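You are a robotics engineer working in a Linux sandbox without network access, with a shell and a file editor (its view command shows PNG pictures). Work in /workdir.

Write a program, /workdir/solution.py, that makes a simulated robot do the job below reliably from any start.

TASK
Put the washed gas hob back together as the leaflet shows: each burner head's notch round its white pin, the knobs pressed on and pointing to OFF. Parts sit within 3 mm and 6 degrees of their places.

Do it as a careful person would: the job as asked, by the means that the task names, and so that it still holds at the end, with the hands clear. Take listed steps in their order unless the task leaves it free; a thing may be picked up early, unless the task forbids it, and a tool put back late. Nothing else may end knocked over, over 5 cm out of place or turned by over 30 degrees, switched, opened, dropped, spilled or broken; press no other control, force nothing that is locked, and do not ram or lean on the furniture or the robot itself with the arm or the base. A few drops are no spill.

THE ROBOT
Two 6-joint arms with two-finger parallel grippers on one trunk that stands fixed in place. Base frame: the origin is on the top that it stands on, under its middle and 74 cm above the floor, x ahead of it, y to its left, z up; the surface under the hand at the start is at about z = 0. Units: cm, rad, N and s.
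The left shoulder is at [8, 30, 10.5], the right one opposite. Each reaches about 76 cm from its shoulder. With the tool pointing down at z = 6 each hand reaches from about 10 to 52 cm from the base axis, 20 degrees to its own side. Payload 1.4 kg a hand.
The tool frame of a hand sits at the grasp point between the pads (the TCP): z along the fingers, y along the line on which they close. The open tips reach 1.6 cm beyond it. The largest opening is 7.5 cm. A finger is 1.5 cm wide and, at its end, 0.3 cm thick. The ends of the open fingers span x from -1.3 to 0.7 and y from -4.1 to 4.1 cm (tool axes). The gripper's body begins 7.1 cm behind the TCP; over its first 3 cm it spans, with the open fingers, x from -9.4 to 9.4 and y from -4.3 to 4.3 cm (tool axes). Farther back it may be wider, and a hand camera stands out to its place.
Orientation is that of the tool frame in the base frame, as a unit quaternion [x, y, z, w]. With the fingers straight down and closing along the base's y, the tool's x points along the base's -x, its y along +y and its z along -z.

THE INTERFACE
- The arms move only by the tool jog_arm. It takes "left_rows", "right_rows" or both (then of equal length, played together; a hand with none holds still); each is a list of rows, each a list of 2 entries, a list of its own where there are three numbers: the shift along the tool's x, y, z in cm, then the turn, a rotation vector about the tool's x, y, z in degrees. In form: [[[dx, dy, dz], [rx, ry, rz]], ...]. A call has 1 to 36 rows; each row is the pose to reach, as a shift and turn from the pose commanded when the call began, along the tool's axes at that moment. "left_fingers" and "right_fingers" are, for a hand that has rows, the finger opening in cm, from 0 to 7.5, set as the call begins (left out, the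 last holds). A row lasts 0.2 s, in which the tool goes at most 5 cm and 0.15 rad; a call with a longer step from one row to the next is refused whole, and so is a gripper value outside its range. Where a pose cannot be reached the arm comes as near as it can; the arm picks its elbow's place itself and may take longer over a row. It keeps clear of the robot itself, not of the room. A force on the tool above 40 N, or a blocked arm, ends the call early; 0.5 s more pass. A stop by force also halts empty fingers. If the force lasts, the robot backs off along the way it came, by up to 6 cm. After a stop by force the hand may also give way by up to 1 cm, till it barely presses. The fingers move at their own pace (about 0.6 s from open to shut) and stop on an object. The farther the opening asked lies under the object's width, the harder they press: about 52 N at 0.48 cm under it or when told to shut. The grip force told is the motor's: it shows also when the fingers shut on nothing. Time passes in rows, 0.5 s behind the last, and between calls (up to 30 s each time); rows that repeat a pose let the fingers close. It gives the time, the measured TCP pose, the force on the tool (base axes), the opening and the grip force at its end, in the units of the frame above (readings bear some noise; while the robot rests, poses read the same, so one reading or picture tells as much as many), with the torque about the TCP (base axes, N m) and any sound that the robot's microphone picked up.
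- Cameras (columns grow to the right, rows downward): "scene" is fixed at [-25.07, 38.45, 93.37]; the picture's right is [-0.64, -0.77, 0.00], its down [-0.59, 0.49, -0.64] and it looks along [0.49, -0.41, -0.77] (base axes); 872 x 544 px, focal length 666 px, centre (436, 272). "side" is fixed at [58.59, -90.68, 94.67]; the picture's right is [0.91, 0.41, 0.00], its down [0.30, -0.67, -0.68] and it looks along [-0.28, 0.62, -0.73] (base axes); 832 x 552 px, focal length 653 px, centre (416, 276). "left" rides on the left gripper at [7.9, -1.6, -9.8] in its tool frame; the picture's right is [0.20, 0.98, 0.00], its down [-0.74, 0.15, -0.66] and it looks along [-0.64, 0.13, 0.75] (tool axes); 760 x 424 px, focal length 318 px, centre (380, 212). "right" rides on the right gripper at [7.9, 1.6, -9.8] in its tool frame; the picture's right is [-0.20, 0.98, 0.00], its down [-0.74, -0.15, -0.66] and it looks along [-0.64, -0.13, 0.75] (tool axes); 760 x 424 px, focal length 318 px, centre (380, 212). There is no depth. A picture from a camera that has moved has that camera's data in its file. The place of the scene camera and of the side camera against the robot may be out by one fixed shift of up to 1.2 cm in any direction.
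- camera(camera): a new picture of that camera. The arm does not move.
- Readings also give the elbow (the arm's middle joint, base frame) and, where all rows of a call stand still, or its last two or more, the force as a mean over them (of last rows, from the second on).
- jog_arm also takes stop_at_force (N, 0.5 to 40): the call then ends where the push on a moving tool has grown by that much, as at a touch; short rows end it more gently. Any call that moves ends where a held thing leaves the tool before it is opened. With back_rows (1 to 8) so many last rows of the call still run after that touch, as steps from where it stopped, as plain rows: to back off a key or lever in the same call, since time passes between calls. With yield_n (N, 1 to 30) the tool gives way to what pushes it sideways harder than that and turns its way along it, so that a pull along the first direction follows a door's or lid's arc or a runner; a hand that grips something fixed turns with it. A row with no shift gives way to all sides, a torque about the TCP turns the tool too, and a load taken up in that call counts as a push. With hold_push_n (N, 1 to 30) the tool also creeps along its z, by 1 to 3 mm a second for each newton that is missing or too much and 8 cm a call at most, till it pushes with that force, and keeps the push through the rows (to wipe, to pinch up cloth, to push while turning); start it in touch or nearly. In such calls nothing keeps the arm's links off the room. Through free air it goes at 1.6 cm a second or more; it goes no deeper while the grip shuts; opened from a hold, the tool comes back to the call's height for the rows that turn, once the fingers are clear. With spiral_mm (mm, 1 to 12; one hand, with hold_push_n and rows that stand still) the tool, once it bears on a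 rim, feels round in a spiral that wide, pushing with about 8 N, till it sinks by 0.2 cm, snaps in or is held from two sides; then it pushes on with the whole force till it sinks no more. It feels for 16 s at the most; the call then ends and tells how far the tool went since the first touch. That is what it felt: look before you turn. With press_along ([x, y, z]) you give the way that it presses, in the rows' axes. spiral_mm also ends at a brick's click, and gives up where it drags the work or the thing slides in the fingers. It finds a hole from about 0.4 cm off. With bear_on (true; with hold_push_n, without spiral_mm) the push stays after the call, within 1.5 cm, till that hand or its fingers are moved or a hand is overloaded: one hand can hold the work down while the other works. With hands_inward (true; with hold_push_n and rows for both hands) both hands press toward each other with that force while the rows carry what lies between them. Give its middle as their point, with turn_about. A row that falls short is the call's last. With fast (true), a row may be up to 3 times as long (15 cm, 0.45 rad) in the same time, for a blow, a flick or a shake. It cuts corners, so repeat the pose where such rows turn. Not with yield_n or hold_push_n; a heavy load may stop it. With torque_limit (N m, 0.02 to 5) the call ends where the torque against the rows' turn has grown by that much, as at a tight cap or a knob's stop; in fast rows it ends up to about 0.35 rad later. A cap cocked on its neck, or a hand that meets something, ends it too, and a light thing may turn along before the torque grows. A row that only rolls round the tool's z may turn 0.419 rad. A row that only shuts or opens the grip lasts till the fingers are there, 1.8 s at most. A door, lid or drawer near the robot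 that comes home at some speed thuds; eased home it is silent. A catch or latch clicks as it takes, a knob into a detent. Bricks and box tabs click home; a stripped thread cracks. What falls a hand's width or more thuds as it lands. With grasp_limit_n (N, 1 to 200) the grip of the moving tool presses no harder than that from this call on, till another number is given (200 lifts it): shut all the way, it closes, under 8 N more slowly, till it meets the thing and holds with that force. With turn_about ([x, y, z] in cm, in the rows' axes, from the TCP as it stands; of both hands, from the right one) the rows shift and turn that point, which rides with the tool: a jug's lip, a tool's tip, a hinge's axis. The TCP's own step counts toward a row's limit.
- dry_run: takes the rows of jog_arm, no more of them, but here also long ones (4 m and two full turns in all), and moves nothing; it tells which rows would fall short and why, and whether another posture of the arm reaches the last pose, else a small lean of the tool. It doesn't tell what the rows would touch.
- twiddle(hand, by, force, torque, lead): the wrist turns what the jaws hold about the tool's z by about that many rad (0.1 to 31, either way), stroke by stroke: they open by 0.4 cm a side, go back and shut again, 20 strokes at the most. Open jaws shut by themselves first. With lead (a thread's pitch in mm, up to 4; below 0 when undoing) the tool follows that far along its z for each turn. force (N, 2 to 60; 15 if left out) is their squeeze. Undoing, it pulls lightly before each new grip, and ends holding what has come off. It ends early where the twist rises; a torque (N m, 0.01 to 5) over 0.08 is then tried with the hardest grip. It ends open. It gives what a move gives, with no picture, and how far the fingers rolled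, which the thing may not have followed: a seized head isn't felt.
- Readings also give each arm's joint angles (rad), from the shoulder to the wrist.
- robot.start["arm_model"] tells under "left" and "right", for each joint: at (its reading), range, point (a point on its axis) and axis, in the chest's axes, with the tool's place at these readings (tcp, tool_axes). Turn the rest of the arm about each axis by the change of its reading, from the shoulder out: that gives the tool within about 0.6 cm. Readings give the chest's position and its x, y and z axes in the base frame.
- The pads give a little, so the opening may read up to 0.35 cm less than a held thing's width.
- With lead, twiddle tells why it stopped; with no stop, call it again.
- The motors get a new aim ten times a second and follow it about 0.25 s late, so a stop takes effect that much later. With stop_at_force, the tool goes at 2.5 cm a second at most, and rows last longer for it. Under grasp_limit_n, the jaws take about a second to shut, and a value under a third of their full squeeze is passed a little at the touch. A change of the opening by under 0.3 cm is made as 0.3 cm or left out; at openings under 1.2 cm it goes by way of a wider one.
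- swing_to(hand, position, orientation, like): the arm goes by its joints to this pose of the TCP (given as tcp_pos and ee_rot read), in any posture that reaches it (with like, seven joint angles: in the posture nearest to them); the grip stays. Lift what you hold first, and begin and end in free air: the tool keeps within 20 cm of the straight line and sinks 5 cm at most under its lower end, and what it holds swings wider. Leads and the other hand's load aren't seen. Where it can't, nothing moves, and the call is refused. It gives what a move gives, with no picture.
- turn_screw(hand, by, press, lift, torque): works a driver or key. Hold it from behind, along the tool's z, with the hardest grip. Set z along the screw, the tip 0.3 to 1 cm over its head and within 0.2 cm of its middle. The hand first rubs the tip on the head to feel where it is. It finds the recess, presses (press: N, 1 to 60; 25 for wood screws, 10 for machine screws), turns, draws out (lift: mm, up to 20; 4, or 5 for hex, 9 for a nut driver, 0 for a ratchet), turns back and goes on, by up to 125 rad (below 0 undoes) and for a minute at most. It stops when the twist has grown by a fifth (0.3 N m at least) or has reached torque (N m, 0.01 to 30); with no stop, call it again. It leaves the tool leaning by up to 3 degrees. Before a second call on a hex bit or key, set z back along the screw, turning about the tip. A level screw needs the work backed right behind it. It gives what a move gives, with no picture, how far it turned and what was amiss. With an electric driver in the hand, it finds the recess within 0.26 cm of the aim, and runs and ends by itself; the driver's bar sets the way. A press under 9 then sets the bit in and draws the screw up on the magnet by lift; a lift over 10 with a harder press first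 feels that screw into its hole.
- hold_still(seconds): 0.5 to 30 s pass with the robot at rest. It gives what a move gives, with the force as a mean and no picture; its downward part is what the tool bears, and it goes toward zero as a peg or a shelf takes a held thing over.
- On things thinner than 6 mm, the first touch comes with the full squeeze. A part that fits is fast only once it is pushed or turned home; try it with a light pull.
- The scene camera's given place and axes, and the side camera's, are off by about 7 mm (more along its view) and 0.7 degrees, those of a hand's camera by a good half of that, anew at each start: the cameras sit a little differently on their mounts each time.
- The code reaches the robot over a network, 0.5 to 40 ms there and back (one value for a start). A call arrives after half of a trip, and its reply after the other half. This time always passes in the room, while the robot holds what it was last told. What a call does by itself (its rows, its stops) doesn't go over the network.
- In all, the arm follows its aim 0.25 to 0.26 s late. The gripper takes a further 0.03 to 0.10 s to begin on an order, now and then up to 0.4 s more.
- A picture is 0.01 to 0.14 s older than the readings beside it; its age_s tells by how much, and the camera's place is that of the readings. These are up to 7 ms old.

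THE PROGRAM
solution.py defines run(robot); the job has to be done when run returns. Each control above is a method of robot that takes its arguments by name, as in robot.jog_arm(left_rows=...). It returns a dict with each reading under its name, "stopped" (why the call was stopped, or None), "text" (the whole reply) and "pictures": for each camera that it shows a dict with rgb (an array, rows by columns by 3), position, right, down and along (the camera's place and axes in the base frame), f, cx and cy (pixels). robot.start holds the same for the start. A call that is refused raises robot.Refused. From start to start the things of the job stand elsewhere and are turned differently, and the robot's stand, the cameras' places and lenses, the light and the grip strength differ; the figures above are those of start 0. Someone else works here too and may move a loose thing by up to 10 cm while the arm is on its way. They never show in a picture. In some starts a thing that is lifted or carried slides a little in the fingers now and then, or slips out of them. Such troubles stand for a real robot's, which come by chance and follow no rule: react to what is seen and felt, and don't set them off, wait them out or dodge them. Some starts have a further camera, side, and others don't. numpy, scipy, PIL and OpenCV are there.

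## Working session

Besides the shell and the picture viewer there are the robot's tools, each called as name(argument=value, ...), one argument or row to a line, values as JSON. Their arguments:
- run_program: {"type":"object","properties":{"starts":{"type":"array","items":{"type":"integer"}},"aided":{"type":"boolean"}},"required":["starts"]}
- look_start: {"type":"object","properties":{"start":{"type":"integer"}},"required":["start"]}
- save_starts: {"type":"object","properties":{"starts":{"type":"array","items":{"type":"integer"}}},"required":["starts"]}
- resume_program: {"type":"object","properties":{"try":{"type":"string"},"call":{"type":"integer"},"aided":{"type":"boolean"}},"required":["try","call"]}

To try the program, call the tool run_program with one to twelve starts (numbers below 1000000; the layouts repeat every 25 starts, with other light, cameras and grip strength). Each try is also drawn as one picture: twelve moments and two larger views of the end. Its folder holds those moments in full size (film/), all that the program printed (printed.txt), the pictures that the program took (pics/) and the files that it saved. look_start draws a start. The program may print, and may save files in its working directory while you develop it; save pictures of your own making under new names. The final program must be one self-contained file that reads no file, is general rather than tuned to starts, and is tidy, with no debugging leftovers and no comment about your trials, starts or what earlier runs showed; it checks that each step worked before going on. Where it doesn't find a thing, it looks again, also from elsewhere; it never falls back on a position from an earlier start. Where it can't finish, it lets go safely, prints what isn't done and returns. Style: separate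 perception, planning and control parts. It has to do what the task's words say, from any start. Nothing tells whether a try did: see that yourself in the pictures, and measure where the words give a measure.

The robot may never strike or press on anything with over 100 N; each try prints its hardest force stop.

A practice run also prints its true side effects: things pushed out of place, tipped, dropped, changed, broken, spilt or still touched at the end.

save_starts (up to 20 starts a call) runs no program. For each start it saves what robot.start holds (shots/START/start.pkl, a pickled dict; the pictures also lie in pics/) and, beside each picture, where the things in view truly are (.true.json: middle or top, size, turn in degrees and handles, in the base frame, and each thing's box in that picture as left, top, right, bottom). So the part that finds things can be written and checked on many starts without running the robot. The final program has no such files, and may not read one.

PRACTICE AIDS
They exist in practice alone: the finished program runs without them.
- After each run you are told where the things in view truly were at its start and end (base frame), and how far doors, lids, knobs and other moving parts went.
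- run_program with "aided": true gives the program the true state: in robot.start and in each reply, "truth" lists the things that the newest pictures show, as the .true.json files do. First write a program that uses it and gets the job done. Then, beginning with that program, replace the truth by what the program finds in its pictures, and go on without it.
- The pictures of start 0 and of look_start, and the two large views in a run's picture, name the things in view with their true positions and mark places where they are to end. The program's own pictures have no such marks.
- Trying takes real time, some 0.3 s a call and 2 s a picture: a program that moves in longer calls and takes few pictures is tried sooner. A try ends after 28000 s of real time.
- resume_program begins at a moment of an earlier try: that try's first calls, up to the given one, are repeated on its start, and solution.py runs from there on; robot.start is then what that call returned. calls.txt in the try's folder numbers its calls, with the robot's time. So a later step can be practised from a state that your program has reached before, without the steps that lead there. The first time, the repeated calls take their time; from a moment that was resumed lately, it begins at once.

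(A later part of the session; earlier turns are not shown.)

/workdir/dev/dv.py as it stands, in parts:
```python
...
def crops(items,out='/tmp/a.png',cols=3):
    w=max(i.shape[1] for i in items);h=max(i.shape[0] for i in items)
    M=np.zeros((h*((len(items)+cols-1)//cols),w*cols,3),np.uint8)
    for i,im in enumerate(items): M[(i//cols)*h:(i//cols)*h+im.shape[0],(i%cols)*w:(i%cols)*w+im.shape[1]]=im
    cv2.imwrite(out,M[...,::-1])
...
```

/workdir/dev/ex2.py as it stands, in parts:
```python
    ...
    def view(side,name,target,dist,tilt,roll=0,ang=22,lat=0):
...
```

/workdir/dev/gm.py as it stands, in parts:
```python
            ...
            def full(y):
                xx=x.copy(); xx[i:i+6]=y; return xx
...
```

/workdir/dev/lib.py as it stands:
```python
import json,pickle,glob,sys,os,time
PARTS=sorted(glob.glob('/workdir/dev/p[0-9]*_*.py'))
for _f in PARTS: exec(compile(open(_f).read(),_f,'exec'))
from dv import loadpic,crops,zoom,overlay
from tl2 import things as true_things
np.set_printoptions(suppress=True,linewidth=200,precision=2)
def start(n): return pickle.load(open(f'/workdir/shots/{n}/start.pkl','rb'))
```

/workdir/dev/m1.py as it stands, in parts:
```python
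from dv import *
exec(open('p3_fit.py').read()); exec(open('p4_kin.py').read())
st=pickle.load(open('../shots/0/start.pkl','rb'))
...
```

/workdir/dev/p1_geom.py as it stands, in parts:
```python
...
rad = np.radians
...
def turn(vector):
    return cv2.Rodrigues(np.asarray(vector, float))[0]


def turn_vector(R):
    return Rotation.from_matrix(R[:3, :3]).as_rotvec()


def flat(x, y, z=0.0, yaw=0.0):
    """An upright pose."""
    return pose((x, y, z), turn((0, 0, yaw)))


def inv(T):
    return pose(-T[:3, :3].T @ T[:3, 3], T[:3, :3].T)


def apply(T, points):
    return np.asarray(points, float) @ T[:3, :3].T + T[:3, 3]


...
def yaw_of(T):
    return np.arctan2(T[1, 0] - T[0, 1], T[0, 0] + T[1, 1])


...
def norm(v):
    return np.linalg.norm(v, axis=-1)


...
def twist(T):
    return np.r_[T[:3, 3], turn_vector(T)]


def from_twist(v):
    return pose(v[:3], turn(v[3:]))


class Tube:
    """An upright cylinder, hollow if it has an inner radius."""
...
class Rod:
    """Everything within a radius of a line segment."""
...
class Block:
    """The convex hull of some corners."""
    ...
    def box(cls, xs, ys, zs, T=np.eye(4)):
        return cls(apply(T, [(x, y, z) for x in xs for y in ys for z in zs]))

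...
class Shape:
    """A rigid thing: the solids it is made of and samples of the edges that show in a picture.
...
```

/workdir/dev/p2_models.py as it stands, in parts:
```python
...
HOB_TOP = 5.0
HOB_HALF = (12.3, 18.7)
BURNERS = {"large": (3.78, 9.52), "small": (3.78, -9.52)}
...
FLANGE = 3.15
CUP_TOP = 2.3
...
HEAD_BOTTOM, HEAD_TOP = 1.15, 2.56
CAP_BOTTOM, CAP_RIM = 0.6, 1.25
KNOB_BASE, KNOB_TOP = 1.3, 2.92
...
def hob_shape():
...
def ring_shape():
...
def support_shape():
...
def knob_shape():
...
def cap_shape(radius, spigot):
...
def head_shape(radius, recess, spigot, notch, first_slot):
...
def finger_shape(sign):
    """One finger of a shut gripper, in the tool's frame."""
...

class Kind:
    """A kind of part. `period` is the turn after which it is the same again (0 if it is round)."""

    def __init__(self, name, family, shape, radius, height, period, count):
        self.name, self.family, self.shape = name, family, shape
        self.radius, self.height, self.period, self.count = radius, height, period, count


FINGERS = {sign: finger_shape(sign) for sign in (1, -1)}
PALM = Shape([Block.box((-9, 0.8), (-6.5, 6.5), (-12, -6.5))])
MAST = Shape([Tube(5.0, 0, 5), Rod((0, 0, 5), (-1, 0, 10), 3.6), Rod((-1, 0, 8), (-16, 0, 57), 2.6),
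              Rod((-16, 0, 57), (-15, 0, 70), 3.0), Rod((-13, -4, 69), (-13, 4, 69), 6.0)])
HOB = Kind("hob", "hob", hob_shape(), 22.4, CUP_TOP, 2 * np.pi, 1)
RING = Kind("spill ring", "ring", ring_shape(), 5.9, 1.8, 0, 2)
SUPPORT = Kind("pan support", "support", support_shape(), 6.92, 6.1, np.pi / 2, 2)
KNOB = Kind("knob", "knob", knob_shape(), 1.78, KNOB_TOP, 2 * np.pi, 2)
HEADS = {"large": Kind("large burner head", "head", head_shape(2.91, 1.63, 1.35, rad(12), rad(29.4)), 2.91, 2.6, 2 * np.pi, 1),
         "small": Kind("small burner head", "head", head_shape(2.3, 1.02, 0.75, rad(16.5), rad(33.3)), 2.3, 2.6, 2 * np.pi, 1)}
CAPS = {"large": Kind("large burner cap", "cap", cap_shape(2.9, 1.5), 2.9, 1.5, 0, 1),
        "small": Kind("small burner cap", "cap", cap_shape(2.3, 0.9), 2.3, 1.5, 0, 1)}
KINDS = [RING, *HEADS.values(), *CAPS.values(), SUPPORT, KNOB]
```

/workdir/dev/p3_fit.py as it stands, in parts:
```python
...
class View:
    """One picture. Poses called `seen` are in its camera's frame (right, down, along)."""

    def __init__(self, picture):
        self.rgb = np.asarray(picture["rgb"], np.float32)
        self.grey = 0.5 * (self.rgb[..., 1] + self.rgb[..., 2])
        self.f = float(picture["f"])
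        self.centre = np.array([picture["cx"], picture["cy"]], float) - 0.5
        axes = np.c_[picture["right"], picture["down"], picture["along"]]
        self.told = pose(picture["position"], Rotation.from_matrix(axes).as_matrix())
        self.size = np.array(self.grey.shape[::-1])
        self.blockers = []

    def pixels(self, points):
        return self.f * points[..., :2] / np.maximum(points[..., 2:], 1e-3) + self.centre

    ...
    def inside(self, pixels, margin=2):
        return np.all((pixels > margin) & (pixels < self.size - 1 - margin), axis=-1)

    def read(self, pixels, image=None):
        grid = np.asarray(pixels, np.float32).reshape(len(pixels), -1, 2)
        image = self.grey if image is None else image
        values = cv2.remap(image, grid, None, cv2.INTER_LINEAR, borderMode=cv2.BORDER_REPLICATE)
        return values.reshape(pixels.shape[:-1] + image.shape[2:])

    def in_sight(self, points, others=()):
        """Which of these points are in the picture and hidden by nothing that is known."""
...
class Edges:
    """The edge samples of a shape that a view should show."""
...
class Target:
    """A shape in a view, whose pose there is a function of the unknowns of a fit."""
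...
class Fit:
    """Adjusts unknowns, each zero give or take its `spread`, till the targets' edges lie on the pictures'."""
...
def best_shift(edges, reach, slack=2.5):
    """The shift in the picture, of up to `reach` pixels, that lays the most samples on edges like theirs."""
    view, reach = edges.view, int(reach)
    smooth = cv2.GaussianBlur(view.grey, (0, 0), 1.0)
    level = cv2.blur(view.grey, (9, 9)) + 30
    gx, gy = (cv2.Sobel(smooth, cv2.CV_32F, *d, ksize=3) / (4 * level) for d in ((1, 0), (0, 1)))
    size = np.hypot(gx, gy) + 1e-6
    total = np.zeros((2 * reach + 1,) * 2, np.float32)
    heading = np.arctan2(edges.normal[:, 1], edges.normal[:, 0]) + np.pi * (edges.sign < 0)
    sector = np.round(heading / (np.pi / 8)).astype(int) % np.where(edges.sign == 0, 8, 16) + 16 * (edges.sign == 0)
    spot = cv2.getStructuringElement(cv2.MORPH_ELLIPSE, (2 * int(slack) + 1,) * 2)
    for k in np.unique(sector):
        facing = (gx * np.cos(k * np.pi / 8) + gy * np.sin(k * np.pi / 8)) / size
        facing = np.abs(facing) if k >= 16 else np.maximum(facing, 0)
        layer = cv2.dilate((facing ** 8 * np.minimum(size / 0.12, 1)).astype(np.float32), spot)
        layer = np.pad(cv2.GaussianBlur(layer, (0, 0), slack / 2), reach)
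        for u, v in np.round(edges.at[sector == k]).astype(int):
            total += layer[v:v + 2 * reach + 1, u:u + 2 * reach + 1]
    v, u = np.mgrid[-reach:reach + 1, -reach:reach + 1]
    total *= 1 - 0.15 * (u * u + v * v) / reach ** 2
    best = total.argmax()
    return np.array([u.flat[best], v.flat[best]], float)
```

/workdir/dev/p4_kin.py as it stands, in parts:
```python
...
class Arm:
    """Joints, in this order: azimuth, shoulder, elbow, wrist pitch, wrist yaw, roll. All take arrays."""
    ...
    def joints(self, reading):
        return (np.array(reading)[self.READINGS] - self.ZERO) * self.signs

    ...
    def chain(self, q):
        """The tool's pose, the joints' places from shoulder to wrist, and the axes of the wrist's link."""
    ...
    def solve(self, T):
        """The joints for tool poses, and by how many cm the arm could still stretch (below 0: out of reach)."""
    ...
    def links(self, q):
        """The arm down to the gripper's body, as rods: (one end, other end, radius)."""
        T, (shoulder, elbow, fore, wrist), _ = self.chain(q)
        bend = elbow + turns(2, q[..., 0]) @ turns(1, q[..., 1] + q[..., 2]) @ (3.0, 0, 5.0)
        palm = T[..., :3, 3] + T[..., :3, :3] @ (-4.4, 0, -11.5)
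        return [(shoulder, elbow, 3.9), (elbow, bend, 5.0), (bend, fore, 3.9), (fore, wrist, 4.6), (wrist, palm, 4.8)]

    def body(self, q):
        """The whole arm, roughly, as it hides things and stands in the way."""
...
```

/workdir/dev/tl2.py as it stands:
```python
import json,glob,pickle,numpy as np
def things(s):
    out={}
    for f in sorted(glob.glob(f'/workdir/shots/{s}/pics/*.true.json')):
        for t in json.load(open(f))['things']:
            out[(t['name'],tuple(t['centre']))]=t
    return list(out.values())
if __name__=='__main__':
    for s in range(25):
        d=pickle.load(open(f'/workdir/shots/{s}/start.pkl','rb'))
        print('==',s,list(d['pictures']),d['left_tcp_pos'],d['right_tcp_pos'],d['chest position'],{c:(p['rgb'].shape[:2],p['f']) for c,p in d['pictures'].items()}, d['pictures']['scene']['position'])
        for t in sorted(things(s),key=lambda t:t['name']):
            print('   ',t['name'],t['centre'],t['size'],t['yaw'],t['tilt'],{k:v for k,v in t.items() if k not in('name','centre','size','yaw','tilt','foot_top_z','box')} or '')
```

View /tmp/a.png

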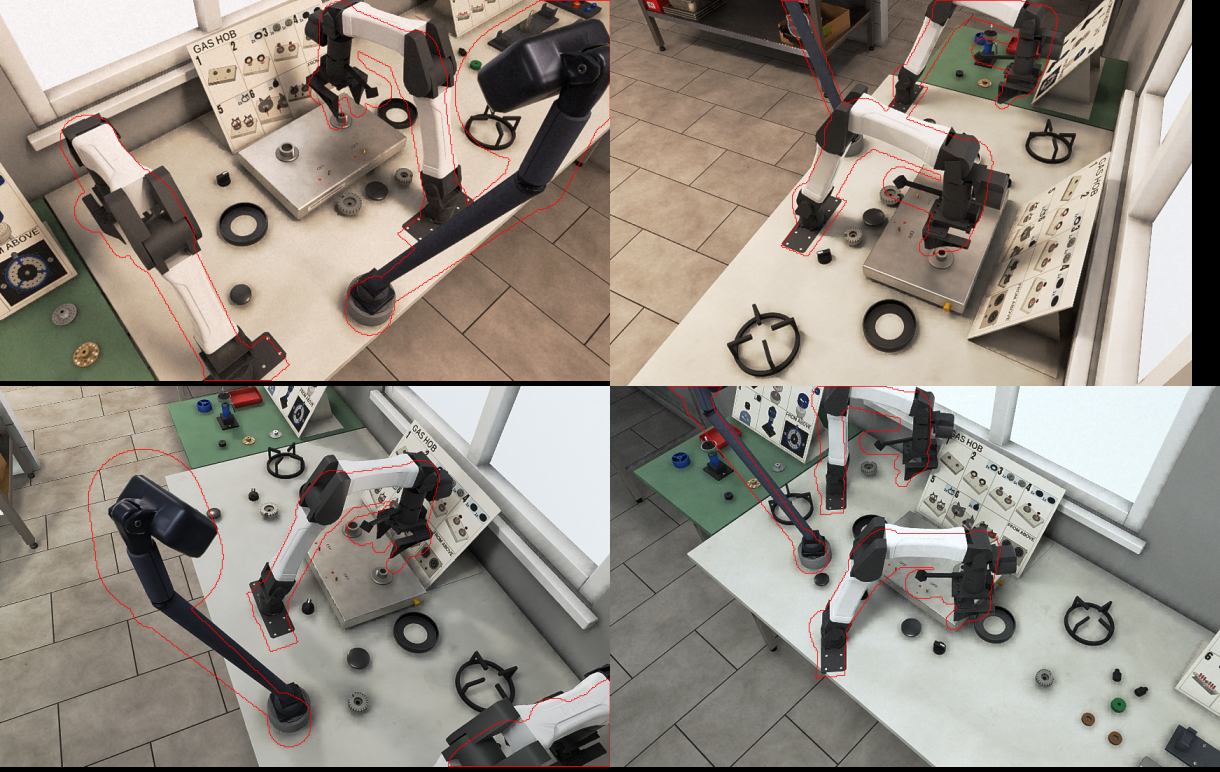

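```bash
cd /workdir/dev; python3 - <<'E'
s=open('p4_kin.py').read()
s=s.replace("T, (shoulder, elbow, fore, wrist), _ = self.chain(q)","T, (shoulder, elbow, fore, wrist), axes = self.chain(q)")
s=s.replace('''        return [(shoulder, elbow, 3.9), (elbow, bend, 5.0), (bend, fore, 3.9), (fore, wrist, 4.6), (wrist, palm, 4.8)]''',
'''        return [(shoulder, elbow, 3.9), (elbow, bend, 5.0), (bend, fore, 3.9), (fore, wrist, 4.6),
                (wrist, wrist + axes @ (0, 0, 5.5), 3.9), (wrist, palm, 4.8)]''')
open('p4_kin.py','w').write(s)
s=open('p2_models.py').read()
s=s.replace("Rod((-1, 0, 8), (-16, 0, 57), 2.6)","Rod((-1, 0, 8), (-16, 0, 57), 2.2)").replace("(-15, 0, 70), 3.0)","(-15, 0, 70), 2.4)").replace("(-13, 4, 69), 6.0)","(-13, 4, 69), 4.8)")
open('p2_models.py','w').write(s)
s=open('p3_fit.py').read()
s=s.replace('''    def __init__(self, picture):
        self.rgb''','''    def __init__(self, picture):
        self.owner, self.wobble = None, np.r_[[0.02] * 3, [rad(0.03)] * 3]
        self.rgb''')
s=s.replace('''    def pixels(self, points):''','''    def place(self, errors):
        """The camera's pose, given the errors of its owner."""
        return self.told @ from_twist(errors)

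    def pixels(self, points):''')
open('p3_fit.py','w').write(s)
E
cat > p5_map.py <<'E'
# ======================================================================================
# Perception: where the things are, and how the cameras and arms err
# ======================================================================================


class Estimate:
    """A Kalman filter. Each owner (a thing, an arm or a fixed camera) has some numbers in it."""

    def __init__(self):
        self.mean, self.covariance, self.owners = np.zeros(0), np.zeros((0, 0)), []

    def index(self, owner):
        return np.flatnonzero([other is owner for other in self.owners])

    def of(self, owner):
        return self.mean[self.index(owner)]

    def forget(self, owner):
        keep = np.array([other is not owner for other in self.owners], bool)
        self.mean, self.covariance = self.mean[keep], self.covariance[np.ix_(keep, keep)]
        self.owners = [other for other in self.owners if other is not owner]

    def enter(self, owner, mean, spread):
        self.forget(owner)
        self.mean = np.r_[self.mean, mean]
        self.covariance = block_diag(self.covariance, np.diag(np.square(spread)))
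        self.owners += [owner] * len(spread)


class Thing:
    """The hob or a part. Its numbers in the estimate are x, y, z, two tilts and the yaw."""

    def __init__(self, estimate, kind):
        self.estimate, self.kind, self.shape = estimate, kind, kind.shape

    @staticmethod
    def place(v):
        return pose(v[:3], turn((v[3], v[4], 0)) @ turn((0, 0, v[5])))

    @property
    def pose(self):
        return self.place(self.estimate.of(self))

    def guess(self, T, across, yaw=rad(10), height=0.02, tilt=rad(0.2)):
        """Forgets what was known of its place: it is at T, give or take these spreads."""
        lean = turn_vector(T[:3, :3] @ turn((0, 0, -yaw_of(T))))
        self.estimate.enter(self, np.r_[T[:3, 3], lean[:2], yaw_of(T)],
                            [across, across, height, tilt, tilt, yaw if self.kind.period else 1e-3])
        return self


class Sighting:
    """A thing fitted to a view, within what the estimate allows.

    `riders` are shapes fixed to the thing, each with its pose on it; they are fitted along with it.
    `hiding` are shapes that may stand in the way, each with its pose in the camera's frame.
    """

    def __init__(self, view, thing, riders=(), hiding=(), tags=None, search=True):
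        self.view, self.thing, estimate = view, thing, thing.estimate
        camera, own = estimate.index(view.owner), estimate.index(thing)
        self.index = np.r_[camera, own]
        mean = np.r_[estimate.mean[self.index], np.zeros(6)]

        def seen(v):
            return inv(view.place(v[:len(camera)]) @ from_twist(v[-6:])) @ thing.place(v[len(camera):-6])

        expected = seen(mean)
        slopes = np.array([twist(inv(expected) @ seen(mean + h)) for h in 1e-5 * np.eye(len(mean))]).T / 1e-5
        prior = block_diag(estimate.covariance[np.ix_(self.index, self.index)], np.diag(view.wobble ** 2))
        self.slopes, self.root = slopes[:, :-6], np.linalg.cholesky(slopes @ prior @ slopes.T)
        self.at = lambda x: expected @ from_twist(self.root @ x)
        group = [(thing.shape, np.eye(4))] + list(riders)
        self.targets = [self._target(member, group, list(hiding), tags) for member in group]
        self.fit = Fit(self.targets, np.ones(6), self._search() if search else None)
        self.seen, self.score, self.shown = self.at(self.fit.x), self.fit.score, self.fit.shown
        self.surprise = norm(self.fit.x)

    def _target(self, member, group, hiding, tags):
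        def others(x):
            return [(other[0], self.at(x) @ other[1]) for other in group if other is not member] + hiding

        return Target(self.view, member[0], lambda x: self.at(x) @ member[1], others, tags)

    def _search(self):
        """A start for the fit, found by shifting the expected edges about in the picture."""
        edges = [target.edges(np.zeros(6)) for target in self.targets]
        points = np.concatenate([apply(inv(self.at(np.zeros(6))) @ t.seen(np.zeros(6)), e.points)
                                 for t, e in zip(self.targets, edges)])
        if len(points) < 8:
            return None
        middle = [self.view.pixels(apply(self.at(x), points)).mean(0) for x in np.r_[np.zeros((1, 6)), 0.01 * np.eye(6)]]
        slopes = (np.array(middle[1:]) - middle[0]).T / 0.01
        reach = np.clip(3 * np.linalg.norm(slopes, 2), 4, 90)
        return slopes.T @ np.linalg.solve(slopes @ slopes.T + np.eye(2), best_shift(edges, reach))

    def agreement(self, *tags):
        """How well the thing's edges of these tags are borne out."""
        edges, names = self.fit.edges[0], self.thing.shape.tags
        chosen = np.isin(edges.tag, [names.index(tag) for tag in tags])
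        return edges.agreement()[chosen].sum() / (chosen.sum() + 1)

    def accept(self):
        """Lets the estimate learn from this sighting."""
        estimate = self.thing.estimate
        gain = np.linalg.solve(self.root, self.slopes @ estimate.covariance[self.index]).T
        estimate.mean = estimate.mean + gain @ self.fit.x
        estimate.covariance = estimate.covariance + gain @ (self.fit.covariance - np.eye(6)) @ gain.T

    @property
    def pose(self):
        """The thing's pose as this camera has it; the arm that took the picture errs alike nearby."""
        return self.view.place(self.thing.estimate.of(self.view.owner)) @ self.seen


class Plan:
    """A view laid flat on level planes, to search them for outlines."""

    def __init__(self, view, camera, cell, reach=85):
        self.view, self.camera, self.cell = view, camera, cell
        xs, ys = np.arange(-30, reach, 2.0), np.arange(-reach - 20, reach + 21, 2.0)
        coarse = np.stack(np.meshgrid(xs, ys, [2.0], indexing="ij"), -1)[:, :, 0]
        sight = coarse - camera[:3, 3]
        usable = view.in_sight(apply(inv(camera), coarse.reshape(-1, 3))).reshape(coarse.shape[:2])
        usable &= -sight[..., 2] > 0.28 * norm(sight)
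        self.grid = np.zeros((0, 0, 2))
        if usable.any():
            low, high = coarse[usable].min(0)[:2] - 8, coarse[usable].max(0)[:2] + 8
            self.grid = np.stack(np.meshgrid(*(np.arange(a, b, cell) for a, b in zip(low, high)), indexing="ij"), -1)
            self.grid = self.grid.astype(np.float32)
            blur = 0.35 * cell * view.f / np.quantile(norm(sight[usable]), 0.2)
            self.image = cv2.GaussianBlur(np.log(view.grey + 30), (0, 0), max(blur, 0.4))

    def edges(self, z, faint):
        """Direction towards the brighter side, and strength from 0 to 1, of the edges on the plane at z."""
        points = apply(inv(self.camera), np.dstack([self.grid, np.full(self.grid.shape[:2], z)]))
        pixels = self.view.pixels(points)
        level = cv2.GaussianBlur(self.view.read(pixels, self.image), (0, 0), 0.6)
        gx, gy = (cv2.Sobel(level, cv2.CV_32F, *d, ksize=3) / 4 for d in ((0, 1), (1, 0)))
        size = np.hypot(gx, gy) + 1e-6
        return gx / size, gy / size, np.minimum(size / faint, 1) * (self.view.inside(pixels) & (points[..., 2] > 1))

    @staticmethod
    def facing(edges, angle, signed):
        gx, gy, strength = edges
        match = gx * np.float32(np.cos(angle)) + gy * np.float32(np.sin(angle))
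        match = np.square(np.square(np.square(np.maximum(match, 0) if signed else match)))
        return cv2.dilate((match * strength).astype(np.float32), cv2.getStructuringElement(cv2.MORPH_CROSS, (3, 3)))

    def fetch(self, layer, offset):
        """For each cell, the layer's value at that offset from it."""
        i, j = np.round(np.divide(offset, self.cell))
        return cv2.warpAffine(layer, np.float32([[1, 0, -j], [0, 1, -i]]), layer.shape[::-1], flags=cv2.INTER_NEAREST)

    def circles(self, circles, signed, level=0.0):
        """For each cell, how well it is the middle of circles (radius, z of near half, z of far half, bright side)."""
        total, count = 0, 24
        away = self.grid - self.camera[:2, 3].astype(np.float32)
        for radius, near, far, bright in circles:
            edges = [self.edges(level + z, 0.2 if signed else 0.1) for z in (near, far)]
            for a in np.arange(count) * 2 * np.pi / count:
                out = np.array([np.cos(a), np.sin(a)], np.float32)
                halves = [self.fetch(self.facing(e, a + np.pi * (bright < 0), signed), radius * out) for e in edges]
                total = total + np.where(away @ out < -radius, *halves)
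        return total / (count * len(circles))

    def peaks(self, scores, least, most):
        top = (scores >= cv2.dilate(scores, np.ones((11, 11), np.uint8))) & (scores > least)
        found = sorted(zip(scores[top].tolist(), self.grid[top].tolist()), reverse=True)
        return found[:most]

    def hobs(self):
        """The likeliest poses of the hob, the best first."""
        if not self.grid.size:
            return []
        edges = self.edges(HOB_TOP, 0.1)
        burners = [self.circles([(FLANGE - 0.05, 0, 0.4, 1), (1.9 if size == "large" else 1.3, CUP_TOP, CUP_TOP, 1),
                                 (1.4 if size == "large" else 0.8, CUP_TOP, CUP_TOP, 1)], False, HOB_TOP) for size in BURNERS]
        found = []
        for yaw in rad(np.arange(-90, 91, 2.0)):
            axes, total = turn((0, 0, yaw))[:2, :2], 0
            for k in (0, 1):
                layer = self.facing(edges, yaw + k * np.pi / 2, False)
                along = np.linspace(-0.95, 0.95, 16)[:, None] * HOB_HALF[1 - k] * axes[:, 1 - k]
                side = sum(self.fetch(layer, offset) for offset in along) / 16
                total = total + sum(self.fetch(side, sign * HOB_HALF[k] * axes[:, k]) for sign in (1, -1))
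            total = total + 2 * sum(self.fetch(layer, axes @ at) for layer, at in zip(burners, BURNERS.values()))
            found += [(score, *at, yaw) for score, at in self.peaks(total, 1.0, 2)]
        distinct = []
        for _, x, y, yaw in sorted(found, reverse=True):
            if all(np.hypot(x - T[0, 3], y - T[1, 3]) + 20 * abs(yaw - yaw_of(T)) > 3 for T in distinct):
                distinct.append(flat(x, y, HOB_TOP, yaw))
        return distinct[:5]


E
python3 - <<'E'
s=open('/workdir/dev/p3_fit.py').read()
s=s.replace('''    view, reach = edges.view, int(reach)
''','''    view, reach = edges[0].view, int(reach)
    at, normal, sign = (np.concatenate([getattr(e, name) for e in edges]) for name in ("at", "normal", "sign"))
''')
s=s.replace("np.arctan2(edges.normal[:, 1], edges.normal[:, 0]) + np.pi * (edges.sign < 0)","np.arctan2(normal[:, 1], normal[:, 0]) + np.pi * (sign < 0)")
s=s.replace("np.where(edges.sign == 0, 8, 16) + 16 * (edges.sign == 0)","np.where(sign == 0, 8, 16) + 16 * (sign == 0)")
s=s.replace("np.round(edges.at[sector == k])","np.round(at[sector == k])")
open('/workdir/dev/p3_fit.py','w').write(s)
E
cat > h1.py <<'E'
from lib import *
def fixed(st,c,est):
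    v=View(st['pictures'][c]); v.owner=object(); est.enter(v.owner,np.zeros(6),[0.9,0.9,1.1]+[rad(0.6)]*3)
    W=inv(v.told)
    v.blockers=[(MAST,W)]+[((a:=Arm(st,s)).body(a.joints(st[s+'_joint angles'])),W) for s in('left','right')]
    return v
if __name__=='__main__':
  for n in range(25):
    st=start(n)
    for c in ('scene','side'):
        if c not in st['pictures']: continue
        est=Estimate(); v=fixed(st,c,est); t=time.time()
        cands=Plan(v,v.told,0.4).hobs(); t1=time.time()-t
        out=[]
        for T in cands:
            hob=Thing(est,HOB).guess(T,0.5,rad(2)); s=Sighting(v,hob,search=False)
            P=s.pose; out.append(f"({P[0,3]:.1f},{P[1,3]:.1f},{np.degrees(yaw_of(P)):.0f}) {s.score:.2f}/{s.shown:.2f}")
            est.forget(hob)
        print(n,c,f"{t1:.1f}s",' | '.join(out[:3]))
E
python3 h1.py
```

```text
0 scene 2.4s (39.0,-21.7,0) 0.84/0.80 | (39.7,-22.4,-2) 0.55/0.82 | (34.0,-16.6,89) 0.42/0.99
0 side 2.7s (38.3,-22.0,-0) 0.81/0.42 | (39.1,-22.4,-4) 0.29/0.55 | (31.8,-27.2,-90) 0.39/0.72
1 scene 3.2s (38.7,-21.6,-0) 0.84/0.64 | (69.8,-17.7,3) 0.42/1.00 | (53.4,-21.9,-5) 0.42/0.96
1 side 2.6s (38.8,-20.8,0) 0.86/1.00 | (37.8,-20.4,-6) 0.44/1.00 | (53.5,-20.7,-3) 0.43/1.00
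2 scene 2.6s (37.2,-20.0,-0) 0.88/1.00 | (36.5,-19.9,-7) 0.43/1.00 | (70.6,-15.5,-91) 0.43/1.00
2 side 2.9s (37.9,-20.6,1) 0.77/1.00 | (53.1,-22.4,2) 0.41/1.00 | (38.9,-20.1,7) 0.42/1.00
3 scene 2.2s (37.1,-20.9,1) 0.86/0.89 | (37.1,-21.2,-5) 0.42/0.96 | (39.3,-22.2,4) 0.51/0.82
3 side 2.8s (38.3,-22.9,-0) 0.46/0.51 | (54.3,-18.2,-88) 0.44/0.59 | (38.2,-24.6,-0) 0.34/0.53
4 scene 2.0s (34.2,36.6,0) 0.80/0.56 | (36.6,37.5,-14) 0.32/0.58 | (67.7,50.8,-91) 0.54/0.39
4 side 3.0s (33.2,33.5,-0) 0.88/0.86 | (67.3,38.6,-4) 0.41/0.93 | (68.9,33.1,81) 0.45/0.82
5 scene 3.0s (40.5,-26.7,1) 0.79/0.50 | (70.8,-35.9,-1) 0.48/1.00 | (68.8,-42.0,-80) 0.39/0.99
5 side 2.3s (37.9,-25.9,-0) 0.82/0.99 | (36.6,-25.9,5) 0.42/0.99 | (36.5,-25.2,-7) 0.38/0.98
6 scene 2.4s (38.4,-21.6,-0) 0.85/1.00 | (37.8,-21.5,2) 0.50/1.00 | (37.2,-21.0,-7) 0.43/1.00
6 side 3.4s (37.7,-20.2,-0) 0.78/0.45 | (37.4,-20.6,-0) 0.80/0.45 | (32.3,-12.7,85) 0.49/0.49
7 scene 3.0s (39.0,-26.6,-1) 0.76/0.66 | (41.2,-24.8,-11) 0.44/0.66 | (38.6,-26.1,2) 0.56/0.70
7 side 2.5s (38.1,-26.5,0) 0.88/0.56 | (51.2,-20.7,91) 0.59/0.74 | (32.6,-20.8,89) 0.42/0.87
8 scene 2.5s (39.1,-20.7,0) 0.87/1.00 | (38.7,-20.9,3) 0.52/1.00 | (39.2,-20.9,-4) 0.44/1.00
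8 side 3.4s (38.4,-21.7,1) 0.77/1.00 | (37.6,-22.3,-3) 0.49/1.00 | (32.1,-16.4,88) 0.39/1.00
9 scene 3.1s (44.7,0.4,41) 0.55/0.60 | (41.4,-10.5,-48) 0.36/0.44 | (45.3,-9.9,-47) 0.51/0.45
9 side 3.0s (34.5,-9.9,45) 0.67/0.97 | (32.6,-9.8,51) 0.37/1.00 | (34.2,-8.3,39) 0.40/0.96
10 scene 2.5s (38.5,-21.2,-0) 0.84/1.00 | (37.8,-21.1,-6) 0.44/1.00 | (72.4,-23.0,91) 0.45/1.00
10 side 2.8s (40.4,-21.5,0) 0.80/1.00 | (40.0,-21.8,-2) 0.55/1.00 | (39.4,-2.6,6) 0.29/0.95
11 scene 3.7s (37.0,37.3,0) 0.79/0.83 | (36.7,36.9,-6) 0.44/0.90 | (38.4,36.2,4) 0.49/0.75
11 side 2.3s (38.6,39.8,0) 0.75/0.79 | (37.9,39.5,-3) 0.47/0.77 | (39.2,20.2,1) 0.37/0.34
12 scene 2.7s (38.9,-19.6,0) 0.74/0.98 | (37.0,-18.7,5) 0.43/0.99 | (23.8,58.3,-90) 0.38/0.95
12 side 2.4s (40.2,-20.9,0) 0.84/1.00 | (39.5,-20.7,-5) 0.43/1.00 | (38.5,-20.8,7) 0.42/1.00
13 scene 2.3s (38.1,-21.3,0) 0.84/1.00 | (36.7,-20.8,4) 0.45/1.00 | (36.6,-20.5,-7) 0.43/1.00
13 side 2.7s (36.4,-22.4,0) 0.77/0.56 | (67.6,-24.5,90) 0.41/1.00 | (11.3,-43.3,-88) 0.32/0.67
14 scene 2.6s (32.5,-24.8,-0) 0.84/0.95 | (31.6,-24.9,4) 0.44/0.95 | (26.9,-19.0,88) 0.42/0.94
14 side 2.9s (34.8,-26.2,-0) 0.85/0.93 | (30.8,-14.9,-89) 0.50/0.97 | (29.1,-20.2,87) 0.54/0.94
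15 scene 2.7s (39.6,-21.3,1) 0.72/0.64 | (26.5,58.2,-91) 0.38/0.77 | (66.3,60.6,88) 0.33/1.00
15 side 2.7s (38.7,-20.5,0) 0.90/0.60 | (38.4,-20.4,-1) 0.76/0.60 | (51.3,-14.0,90) 0.37/0.84
16 scene 2.6s (66.0,21.2,42) 0.43/1.00 | (59.8,13.1,43) 0.49/0.95 | (57.0,20.3,-47) 0.40/0.98
16 side 3.0s (35.0,-9.6,45) 0.84/0.45 | (59.5,6.5,41) 0.39/1.00 | (34.9,-11.9,53) 0.35/0.35
17 scene 2.9s (38.1,38.9,0) 0.77/0.80 | (36.6,39.9,-5) 0.50/0.88 | (59.3,-74.4,0) 0.45/0.27
17 side 3.3s (38.3,39.2,-0) 0.76/0.81 | (38.4,39.2,0) 0.76/0.81 | (37.0,39.8,-7) 0.39/0.91
18 scene 2.9s (37.2,38.3,0) 0.73/0.76 | (71.7,55.3,85) 0.34/1.00 | (36.3,38.5,-7) 0.40/0.88
18 side 2.3s (38.4,38.5,0) 0.86/0.30 | (37.5,37.9,-6) 0.27/0.38 | (31.9,31.3,-83) 0.33/0.61
19 scene 2.5s (38.2,-26.2,0) 0.85/1.00 | (37.6,-26.2,-6) 0.43/1.00 | (38.2,-26.2,0) 0.85/1.00
19 side 2.9s (39.0,-26.5,0) 0.70/1.00 | (39.0,-26.5,0) 0.70/1.00 | (25.8,51.7,-91) 0.31/1.00
20 scene 2.6s (39.8,-20.9,0) 0.84/1.00 | (38.8,-20.8,5) 0.45/1.00 | (38.6,-20.3,-6) 0.46/1.00
20 side 2.4s (37.9,-21.6,0) 0.57/0.88 | (50.9,-8.1,-81) 0.47/0.52 | (27.0,57.3,-90) 0.38/0.64
21 scene 2.7s (38.5,-20.7,0) 0.82/1.00 | (37.4,-21.2,7) 0.37/1.00 | (37.4,-20.2,-7) 0.37/1.00
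21 side 2.7s (39.0,-21.0,-0) 0.74/0.47 | (70.4,-25.3,8) 0.43/0.99 | (65.4,-11.7,2) 0.39/0.80
22 scene 2.9s (32.8,32.0,-0) 0.81/0.94 | (71.8,34.1,70) 0.42/1.00 | (74.8,26.5,-22) 0.40/0.92
22 side 3.9s (33.3,33.6,-0) 0.76/0.95 | (46.1,38.7,86) 0.51/0.99 | (31.9,32.8,9) 0.42/0.95
23 scene 3.1s (32.1,-26.0,-0) 0.85/0.91 | (25.2,-39.5,85) 0.43/0.97 | (23.1,-36.3,-86) 0.28/0.97
23 side 3.0s (33.1,-26.9,-0) 0.86/0.94 | (27.4,-21.0,89) 0.47/0.86 | (69.9,-26.2,70) 0.48/0.99
24 scene 2.5s (37.3,-22.9,-0) 0.86/1.00 | (36.4,-22.8,3) 0.50/1.00 | (35.8,-22.2,-7) 0.46/1.00
24 side 2.5s (38.3,-23.1,-0) 0.76/1.00 | (38.6,-26.3,0) 0.36/1.00 | (37.2,-24.1,-5) 0.39/1.00
```

```bash
cd /workdir/dev; cat > h2.py <<'E'
from h1 import *
H={}
for n in range(25):
    st=start(n); est=Estimate(); best=None; vs=[fixed(st,c,est) for c in ('scene','side')]
    for v in vs:
        for T in Plan(v,v.told,0.4).hobs()[:2]:
            hob=Thing(est,HOB).guess(T,0.5,rad(2)); s=Sighting(v,hob,search=False); est.forget(hob)
            if best is None or s.score>best[0]: best=(s.score,s.pose)
    hob=Thing(est,HOB).guess(flat(*best[1][:2,3],5,yaw_of(best[1])),3,rad(4)); sc=[]
    for v in vs:
        s=Sighting(v,hob); sc.append(s.score)
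        if s.score>0.62: s.accept()
    H[n]=(hob.pose,[v.place(est.of(v.owner)) for v in vs])
    P=hob.pose; lf=[t for t in true_things(n) if t['name']=='hob leaflet'][0]
    print(n,P[:3,3],f"{np.degrees(yaw_of(P)):.1f}",np.array(sc),'leaflet',apply(inv(P),lf['centre']),lf['size'],lf['yaw'],'tcp',apply(inv(P),st['left_tcp_pos']),apply(inv(P),st['right_tcp_pos']))
pickle.dump(H,open('hobs.pkl','wb'))
ims=[]
for n,k in ((0,0),(0,1),(4,0),(9,1),(16,0),(17,0)):
    st=start(n); v=View(st['pictures'][('scene','side')[k]]); P,cams=H[n]
    g=np.stack(np.meshgrid(np.arange(45,-50,-.3),np.arange(70,-70,-.3),[-5.],indexing='ij'),-1)[:,:,0]
    px=v.pixels(apply(inv(cams[k])@P,g)); im=v.read(px,v.rgb).astype(np.uint8)*v.inside(px)[...,None].astype(np.uint8)
    for x in (20,30,40,-40): im[int((45-x)/.3),::4]=(255,0,0)
    ims.append(im)
crops(ims,cols=3)
E
python3 h2.py
```

```text
0 [ 37.24 -21.85   5.  ] -0.4 [0.84 0.82] leaflet [26.6  -1.86  8.23] [42.0, 19.3, 26.5] -92.0 tcp [ 1.65 51.42  7.63] [ 2.15 -7.79  7.76]Traceback (most recent call last):
  File "/workdir/dev/h2.py", line 14, in <module>
    P=hob.pose; lf=[t for t in true_things(n) if t['name']=='hob leaflet'][0]
                   ~~~~~~~~~~~~~~~~~~~~~~~~~~~~~~~~~~~~~~~~~~~~~~~~~~~~~~~^^^
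IndexError: list index out of range
```

View /tmp/a.png

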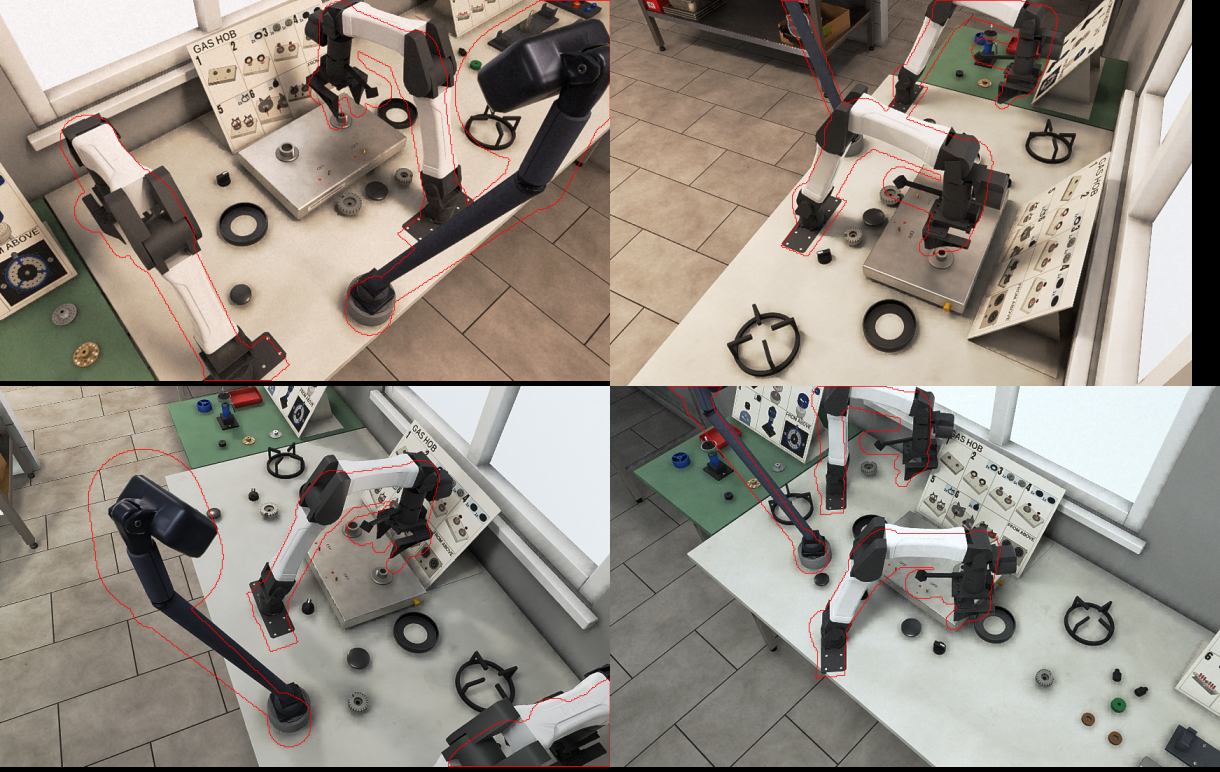

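```bash
cd /workdir/dev; python3 - <<'E'
from tl2 import *
import collections
print(collections.Counter(t['name'] for n in range(25) for t in things(n)))
E
cat >> lib.py <<'E'
NAMES={'spill ring':(RING,0),'pan support':(SUPPORT,45),'hob knob':(KNOB,90),'large burner head':(HEADS['large'],-90),'small burner head':(HEADS['small'],-90),'large burner cap':(CAPS['large'],0),'small burner cap':(CAPS['small'],0)}
def true_parts(ts):
    out=[]
    for t in ts:
        if t['name'] in NAMES:
            k,dy=NAMES[t['name']]; c=t['centre']
            if not any(k is k2 and np.hypot(T[0,3]-c[0],T[1,3]-c[1])<1 for k2,T in out): out.append((k,flat(c[0],c[1],0,rad(t['yaw']+dy))))
    return out
E
cat > h2.py <<'E'
from h1 import *
H={}
for n in range(25):
    st=start(n); est=Estimate(); best=None; vs=[fixed(st,c,est) for c in ('scene','side')]
    for k,T in sorted(true_parts(true_things(n)),key=lambda p:-p[0].radius):
        th=Thing(est,k).guess(T,0.04,rad(1))
        for v in vs:
            s=Sighting(v,th)
            if s.score>0.6 and s.shown>0.7 and s.surprise<3.5: s.accept()
    for v in vs:
        for T in Plan(v,v.place(est.of(v.owner)),0.4).hobs()[:2]:
            hob=Thing(est,HOB).guess(T,0.5,rad(2)); s=Sighting(v,hob,search=False); est.forget(hob)
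            if best is None or s.score>best[0]: best=(s.score,s.pose)
    hob=Thing(est,HOB).guess(flat(*best[1][:2,3],5,yaw_of(best[1])),1,rad(2)); sc=[]
    for v in vs:
        s=Sighting(v,hob); sc.append(s.score)
        if s.score>0.62: s.accept()
    H[n]=(hob.pose,[v.place(est.of(v.owner)) for v in vs])
    P=hob.pose; lf=[t for t in true_things(n) if 'leaflet' in t['name']]
    print(n,P[:2,3],f"{np.degrees(yaw_of(P)):.1f}",np.array(sc),[(t['name'][:4],*apply(inv(P),t['centre'])[:2].round(1).tolist(),t['yaw']) for t in lf],'tcp',apply(inv(P),st['left_tcp_pos'])[:2],apply(inv(P),st['right_tcp_pos'])[:2])
pickle.dump(H,open('hobs.pkl','wb'))
ims=[]
for n,k in ((0,0),(0,1),(4,0),(9,1),(16,0),(17,0)):
    st=start(n); v=View(st['pictures'][('scene','side')[k]]); P,cams=H[n]
    g=np.stack(np.meshgrid(np.arange(45,-50,-.35),np.arange(70,-70,-.35),[-5.],indexing='ij'),-1)[:,:,0]
    px=v.pixels(apply(inv(cams[k])@P,g)); im=v.read(px,v.rgb).astype(np.uint8)*v.inside(px)[...,None].astype(np.uint8)
    for x in (20,30,40,-40): im[int((45-x)/.35),::4]=(255,0,0)
    ims.append(im)
crops(ims,cols=3)
E
python3 h2.py
```

```text
Counter({'spill ring': 50, 'pan support': 50, 'hob knob': 50, 'bearing ring': 35, 'large burner head': 25, 'large burner cap': 25, 'small burner cap': 25, 'small burner head': 24, 'new spray plate': 18, 'limescaled spray plate': 17, 'thumb nut': 16, 'spray head leaflet': 13, 'hob leaflet': 12, 'clamping knob': 12, 'end plug': 12, 'wash arm': 1})
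0 [ 38.31 -21.  ] 0.1 [0.82 0.78] [('hob ', 25.5, -2.9, -92.0), ('spra', 18.3, 86.5, -90.0)] tcp [ 1.1  50.57] [ 1.02 -8.65]
1 [ 38.3 -21. ] 0.0 [0.84 0.86] [('spra', 18.1, 86.5, -90.0)] tcp [ 1.42 50.54] [-22.12 -33.23]
2 [ 38.26 -20.97] -0.1 [0.88 0.75] [] tcp [ 1.42 50.58] [-22.01 -33.28]
3 [ 38.29 -21.07] 0.2 [0.86 0.76] [('hob ', 25.2, -4.2, -89.0), ('spra', 18.4, 86.5, -90.0)] tcp [ 1.57 50.59] [ 1.35 -8.55]
4 [33.28 34.  ] 0.1 [0.8  0.88] [('hob ', 24.8, 5.0, -91.0)] tcp [ 6.5 -4.5] [  6.37 -63.56]
5 [ 38.29 -26.03] 0.1 [0.8  0.82] [('spra', 18.3, 86.5, -90.0)] tcp [ 1.68 55.59] [-22.26 -28.14]
6 [ 38.32 -21.01] 0.1 [0.86 0.79] [('spra', 18.2, 86.5, -90.0)] tcp [ 1.18 50.52] [-22.24 -33.  ]
7 [ 38.32 -26.03] 0.1 [0.75 0.88] [('hob ', 25.1, -2.3, -86.0), ('spra', 18.3, 86.5, -90.0)] tcp [ 1.47 55.61] [ 1.45 -3.59]
8 [ 38.29 -21.08] -0.0 [0.87 0.75] [] tcp [ 1.38 50.64] [-22.19 -32.94]
9 [34.92 -9.02] 45.0 [0.85 0.66] [('hob ', 23.5, -3.6, -47.0)] tcp [24.12 30.55] [-11.12 -17.92]
10 [ 38.32 -21.06] -0.0 [0.83 0.8 ] [('spra', 18.0, 86.6, -90.0)] tcp [ 1.17 50.62] [-22.17 -33.02]
11 [38.32 38.89] 0.1 [0.79 0.78] [('hob ', 26.0, -1.5, -89.0)] tcp [ 1.29 -9.35] [  1.21 -68.47]
12 [ 38.27 -21.04] 0.1 [0.73 0.83] [] tcp [ 1.6  50.62] [-22.28 -32.92]
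13 [ 38.31 -21.08] 0.1 [0.83 0.76] [] tcp [ 1.54 50.64] [-19.87 -32.12]
14 [ 33.23 -25.99] -0.0 [0.83 0.85] [('hob ', 25.2, 0.1, -88.0), ('spra', 18.2, 86.5, -90.0)] tcp [ 6.45 55.58] [ 6.47 -3.53]
15 [ 38.37 -20.99] 0.2 [0.71 0.9 ] [('hob ', 23.1, -10.1, -91.0), ('spra', 18.4, 86.4, -90.0)] tcp [ 1.51 50.52] [ 1.33 -8.59]
16 [34.84 -8.96] 45.2 [0.64 0.77] [('hob ', 25.9, -1.4, -47.0)] tcp [20.09 27.01] [-11.48 -17.74]
17 [38.36 38.91] 0.3 [0.76 0.76] [('hob ', 25.0, 6.4, -88.0)] tcp [ 1.28 -9.34] [  1.   -68.45]
18 [38.28 38.92] -0.1 [0.75 0.86] [] tcp [ 1.43 -9.35] [  1.44 -68.51]
19 [ 38.28 -26.02] -0.1 [0.85 0.69] [('spra', 18.0, 86.5, -90.0)] tcp [ 1.2  55.51] [-22.11 -28.19]
20 [ 38.27 -21.05] -0.0 [0.83 0.58] [('spra', 18.1, 86.6, -90.0)] tcp [ 1.46 50.64] [-21.95 -33.  ]
21 [ 38.26 -21.03] -0.0 [0.81 0.75] [] tcp [ 1.48 50.62] [-21.07 -32.63]
22 [33.3  33.91] 0.0 [0.81 0.76] [('hob ', 25.3, 4.2, -89.0)] tcp [ 6.44 -4.33] [  6.3  -63.52]
23 [ 33.29 -26.05] -0.0 [0.85 0.86] [('hob ', 25.4, 0.5, -87.0), ('spra', 18.1, 86.6, -90.0)] tcp [ 6.38 55.63] [ 6.35 -3.53]
24 [ 38.31 -21.01] 0.1 [0.86 0.76] [('spra', 18.2, 86.5, -90.0)] tcp [ 1.43 50.58] [-29.73 -42.97]
```

View /tmp/a.png

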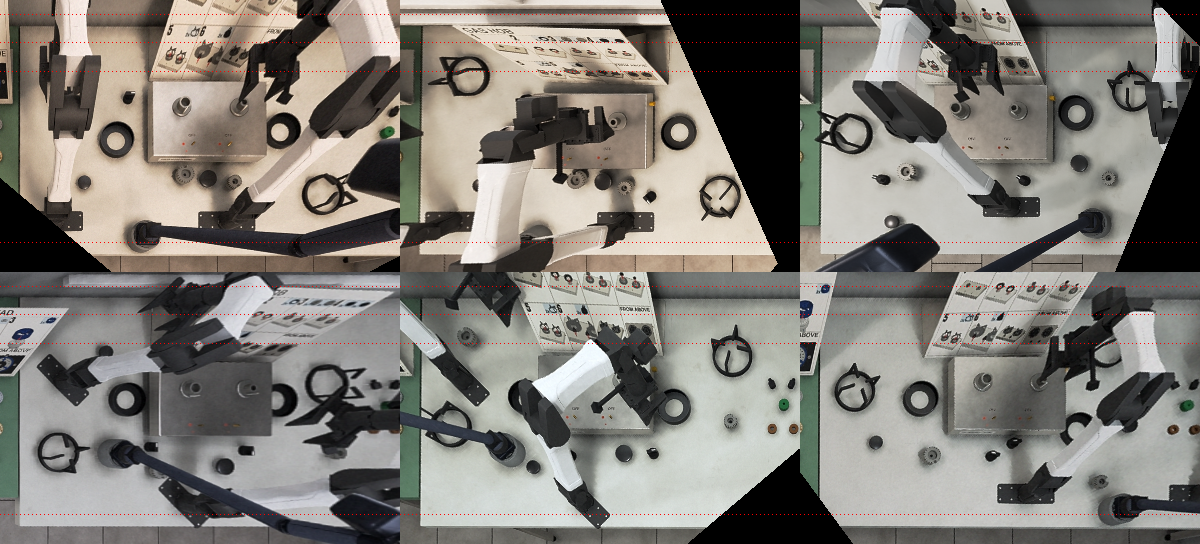

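```bash
cd /workdir/dev; python3 - <<'E'
s=open('p2_models.py').read()
a=s.index('class Kind:')
s=s[:a]+'''class Kind:
    """A kind of thing. `period` is the turn after which it is the same again (0 if it is round).

    `circles` are what it is first spotted by: (radius, z of the near half, z of the far half, bright side).
    """

    def __init__(self, name, shape, height, period, count, circles):
        self.name, self.family, self.shape = name, name.split()[-1], shape
        self.radius, self.height, self.period, self.count, self.circles = circles[0][0], height, period, count, circles


def head_kind(size, radius, recess, *details):
    return Kind(size + " burner head", head_shape(radius, recess, *details), HEAD_TOP, 2 * np.pi, 1,
                [(radius, HEAD_BOTTOM, HEAD_TOP, 1), (recess, HEAD_TOP, HEAD_TOP, 1)])


def cap_kind(size, radius, spigot):
    return Kind(size + " burner cap", cap_shape(radius, spigot), 1.5, 0, 1, [(radius, CAP_BOTTOM - 0.2, CAP_RIM, 1)])


FINGERS = {sign: finger_shape(sign) for sign in (1, -1)}
PALM = Shape([Block.box((-9, 0.8), (-6.5, 6.5), (-12, -6.5))])
MAST = Shape([Tube(5.0, 0, 5), Rod((0, 0, 5), (-1, 0, 10), 3.6), Rod((-1, 0, 8), (-16, 0, 57), 2.2),
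              Rod((-16, 0, 57), (-15, 0, 70), 2.4), Rod((-13, -4, 69), (-13, 4, 69), 4.8)])
HOB = Kind("hob", hob_shape(), CUP_TOP, 2 * np.pi, 1, [(FLANGE - 0.05, 0, 0.4, 1)])
RING = Kind("spill ring", ring_shape(), 1.8, 0, 2, [(5.9, 0, 1.78, 1), (3.16, 0.05, 0.05, -1)])
SUPPORT = Kind("pan support", support_shape(), 6.1, np.pi / 2, 2, [(6.92, 0, 0.98, 1), (6.12, 0.98, 0, -1)])
KNOB = Kind("knob", knob_shape(), KNOB_TOP, 2 * np.pi, 2, [(1.75, 0, KNOB_BASE, 1)])
HEADS = {"large": head_kind("large", 2.91, 1.63, 1.35, rad(12), rad(29.4)),
         "small": head_kind("small", 2.3, 1.02, 0.75, rad(16.5), rad(33.3))}
CAPS = {"large": cap_kind("large", 2.9, 1.5), "small": cap_kind("small", 2.3, 0.9)}
KINDS = [RING, *HEADS.values(), *CAPS.values(), SUPPORT, KNOB]


'''
open('p2_models.py','w').write(s)
E
cat > d1.py <<'E'
from h1 import *
H=pickle.load(open('hobs.pkl','rb'))
res=[]
for n in range(int(sys.argv[1]),25,2):
    st=start(n); P,cams=H[n]; tp=true_parts(true_things(n))
    for c,cam in zip(('scene','side'),cams):
        est=Estimate(); v=fixed(st,c,est); est.enter(v.owner,twist(inv(v.told)@cam),[.1]*3+[rad(.1)]*3)
        W=inv(cam); v.blockers=[(sh,W) for sh,_ in v.blockers]+[(HOB.shape,W@P)]
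        t=time.time(); plan=Plan(v,cam,0.25); 
        for kind in KINDS:
            sc=plan.circles(kind.circles,kind.shape.dark)
            pk=plan.peaks(sc,0.3,12)
            pk=[p for p in pk if v.in_sight(apply(W,[[*p[1],1.0]]))[0]]
            for k,T in tp:
                if k is not kind: continue
                e=Edges(v,k.shape,W@T); shown=len(e.at)/max(1,e.total)
                rank=[i for i,p in enumerate(pk) if norm(np.array(p[1])-T[:2,3])<0.8]
                res.append((kind.name,n,c,shown,rank[0] if rank else -1,pk[rank[0]][0] if rank else 0, max([p[0] for p in pk if not any(k2 is kind and norm(np.array(p[1])-T2[:2,3])<.8 for k2,T2 in tp)]+[0])))
        t=time.time()-t
pickle.dump(res,open(f'/tmp/d{sys.argv[1]}.pkl','wb')); print(t)
E
export OMP_NUM_THREADS=1 OPENBLAS_NUM_THREADS=1; python3 d1.py 0 & python3 d1.py 1; wait; python3 - <<'E'
import pickle,numpy as np,collections
r=pickle.load(open('/tmp/d0.pkl','rb'))+pickle.load(open('/tmp/d1.pkl','rb'))
for name in sorted({x[0] for x in r}):
    q=[x for x in r if x[0]==name and x[3]>0.8]
    print(name,len(q),sorted(collections.Counter(x[4] for x in q).items()),np.quantile([x[5] for x in q],[0,.1,.5]).round(2),'false',np.quantile([x[6] for x in q],[.5,.9,1]).round(2))
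E
```

```text
1.6110413074493408
1.8808338642120361
knob 79 [(-1, 1), (0, 11), (1, 17), (2, 11), (3, 11), (4, 9), (5, 7), (6, 5), (7, 4), (8, 1), (9, 2)] [0.   0.86 0.92] false [0.98 0.99 0.99]
large burner cap 29 [(0, 29)] [0.87 0.98 0.99] false [0.83 0.92 0.93]
large burner head 35 [(-1, 1), (0, 29), (1, 5)] [0.   0.86 0.92] false [0.86 0.91 0.94]
pan support 61 [(0, 43), (1, 18)] [0.76 0.86 0.91] false [0.48 0.53 0.58]
small burner cap 38 [(0, 37), (1, 1)] [0.91 0.97 0.99] false [0.91 0.96 0.98]
small burner head 32 [(0, 26), (1, 5), (2, 1)] [0.86 0.89 0.92] false [0.89 0.94 0.99]
spill ring 56 [(0, 43), (1, 13)] [0.75 0.91 0.99] false [0.53 0.59 0.62]
```

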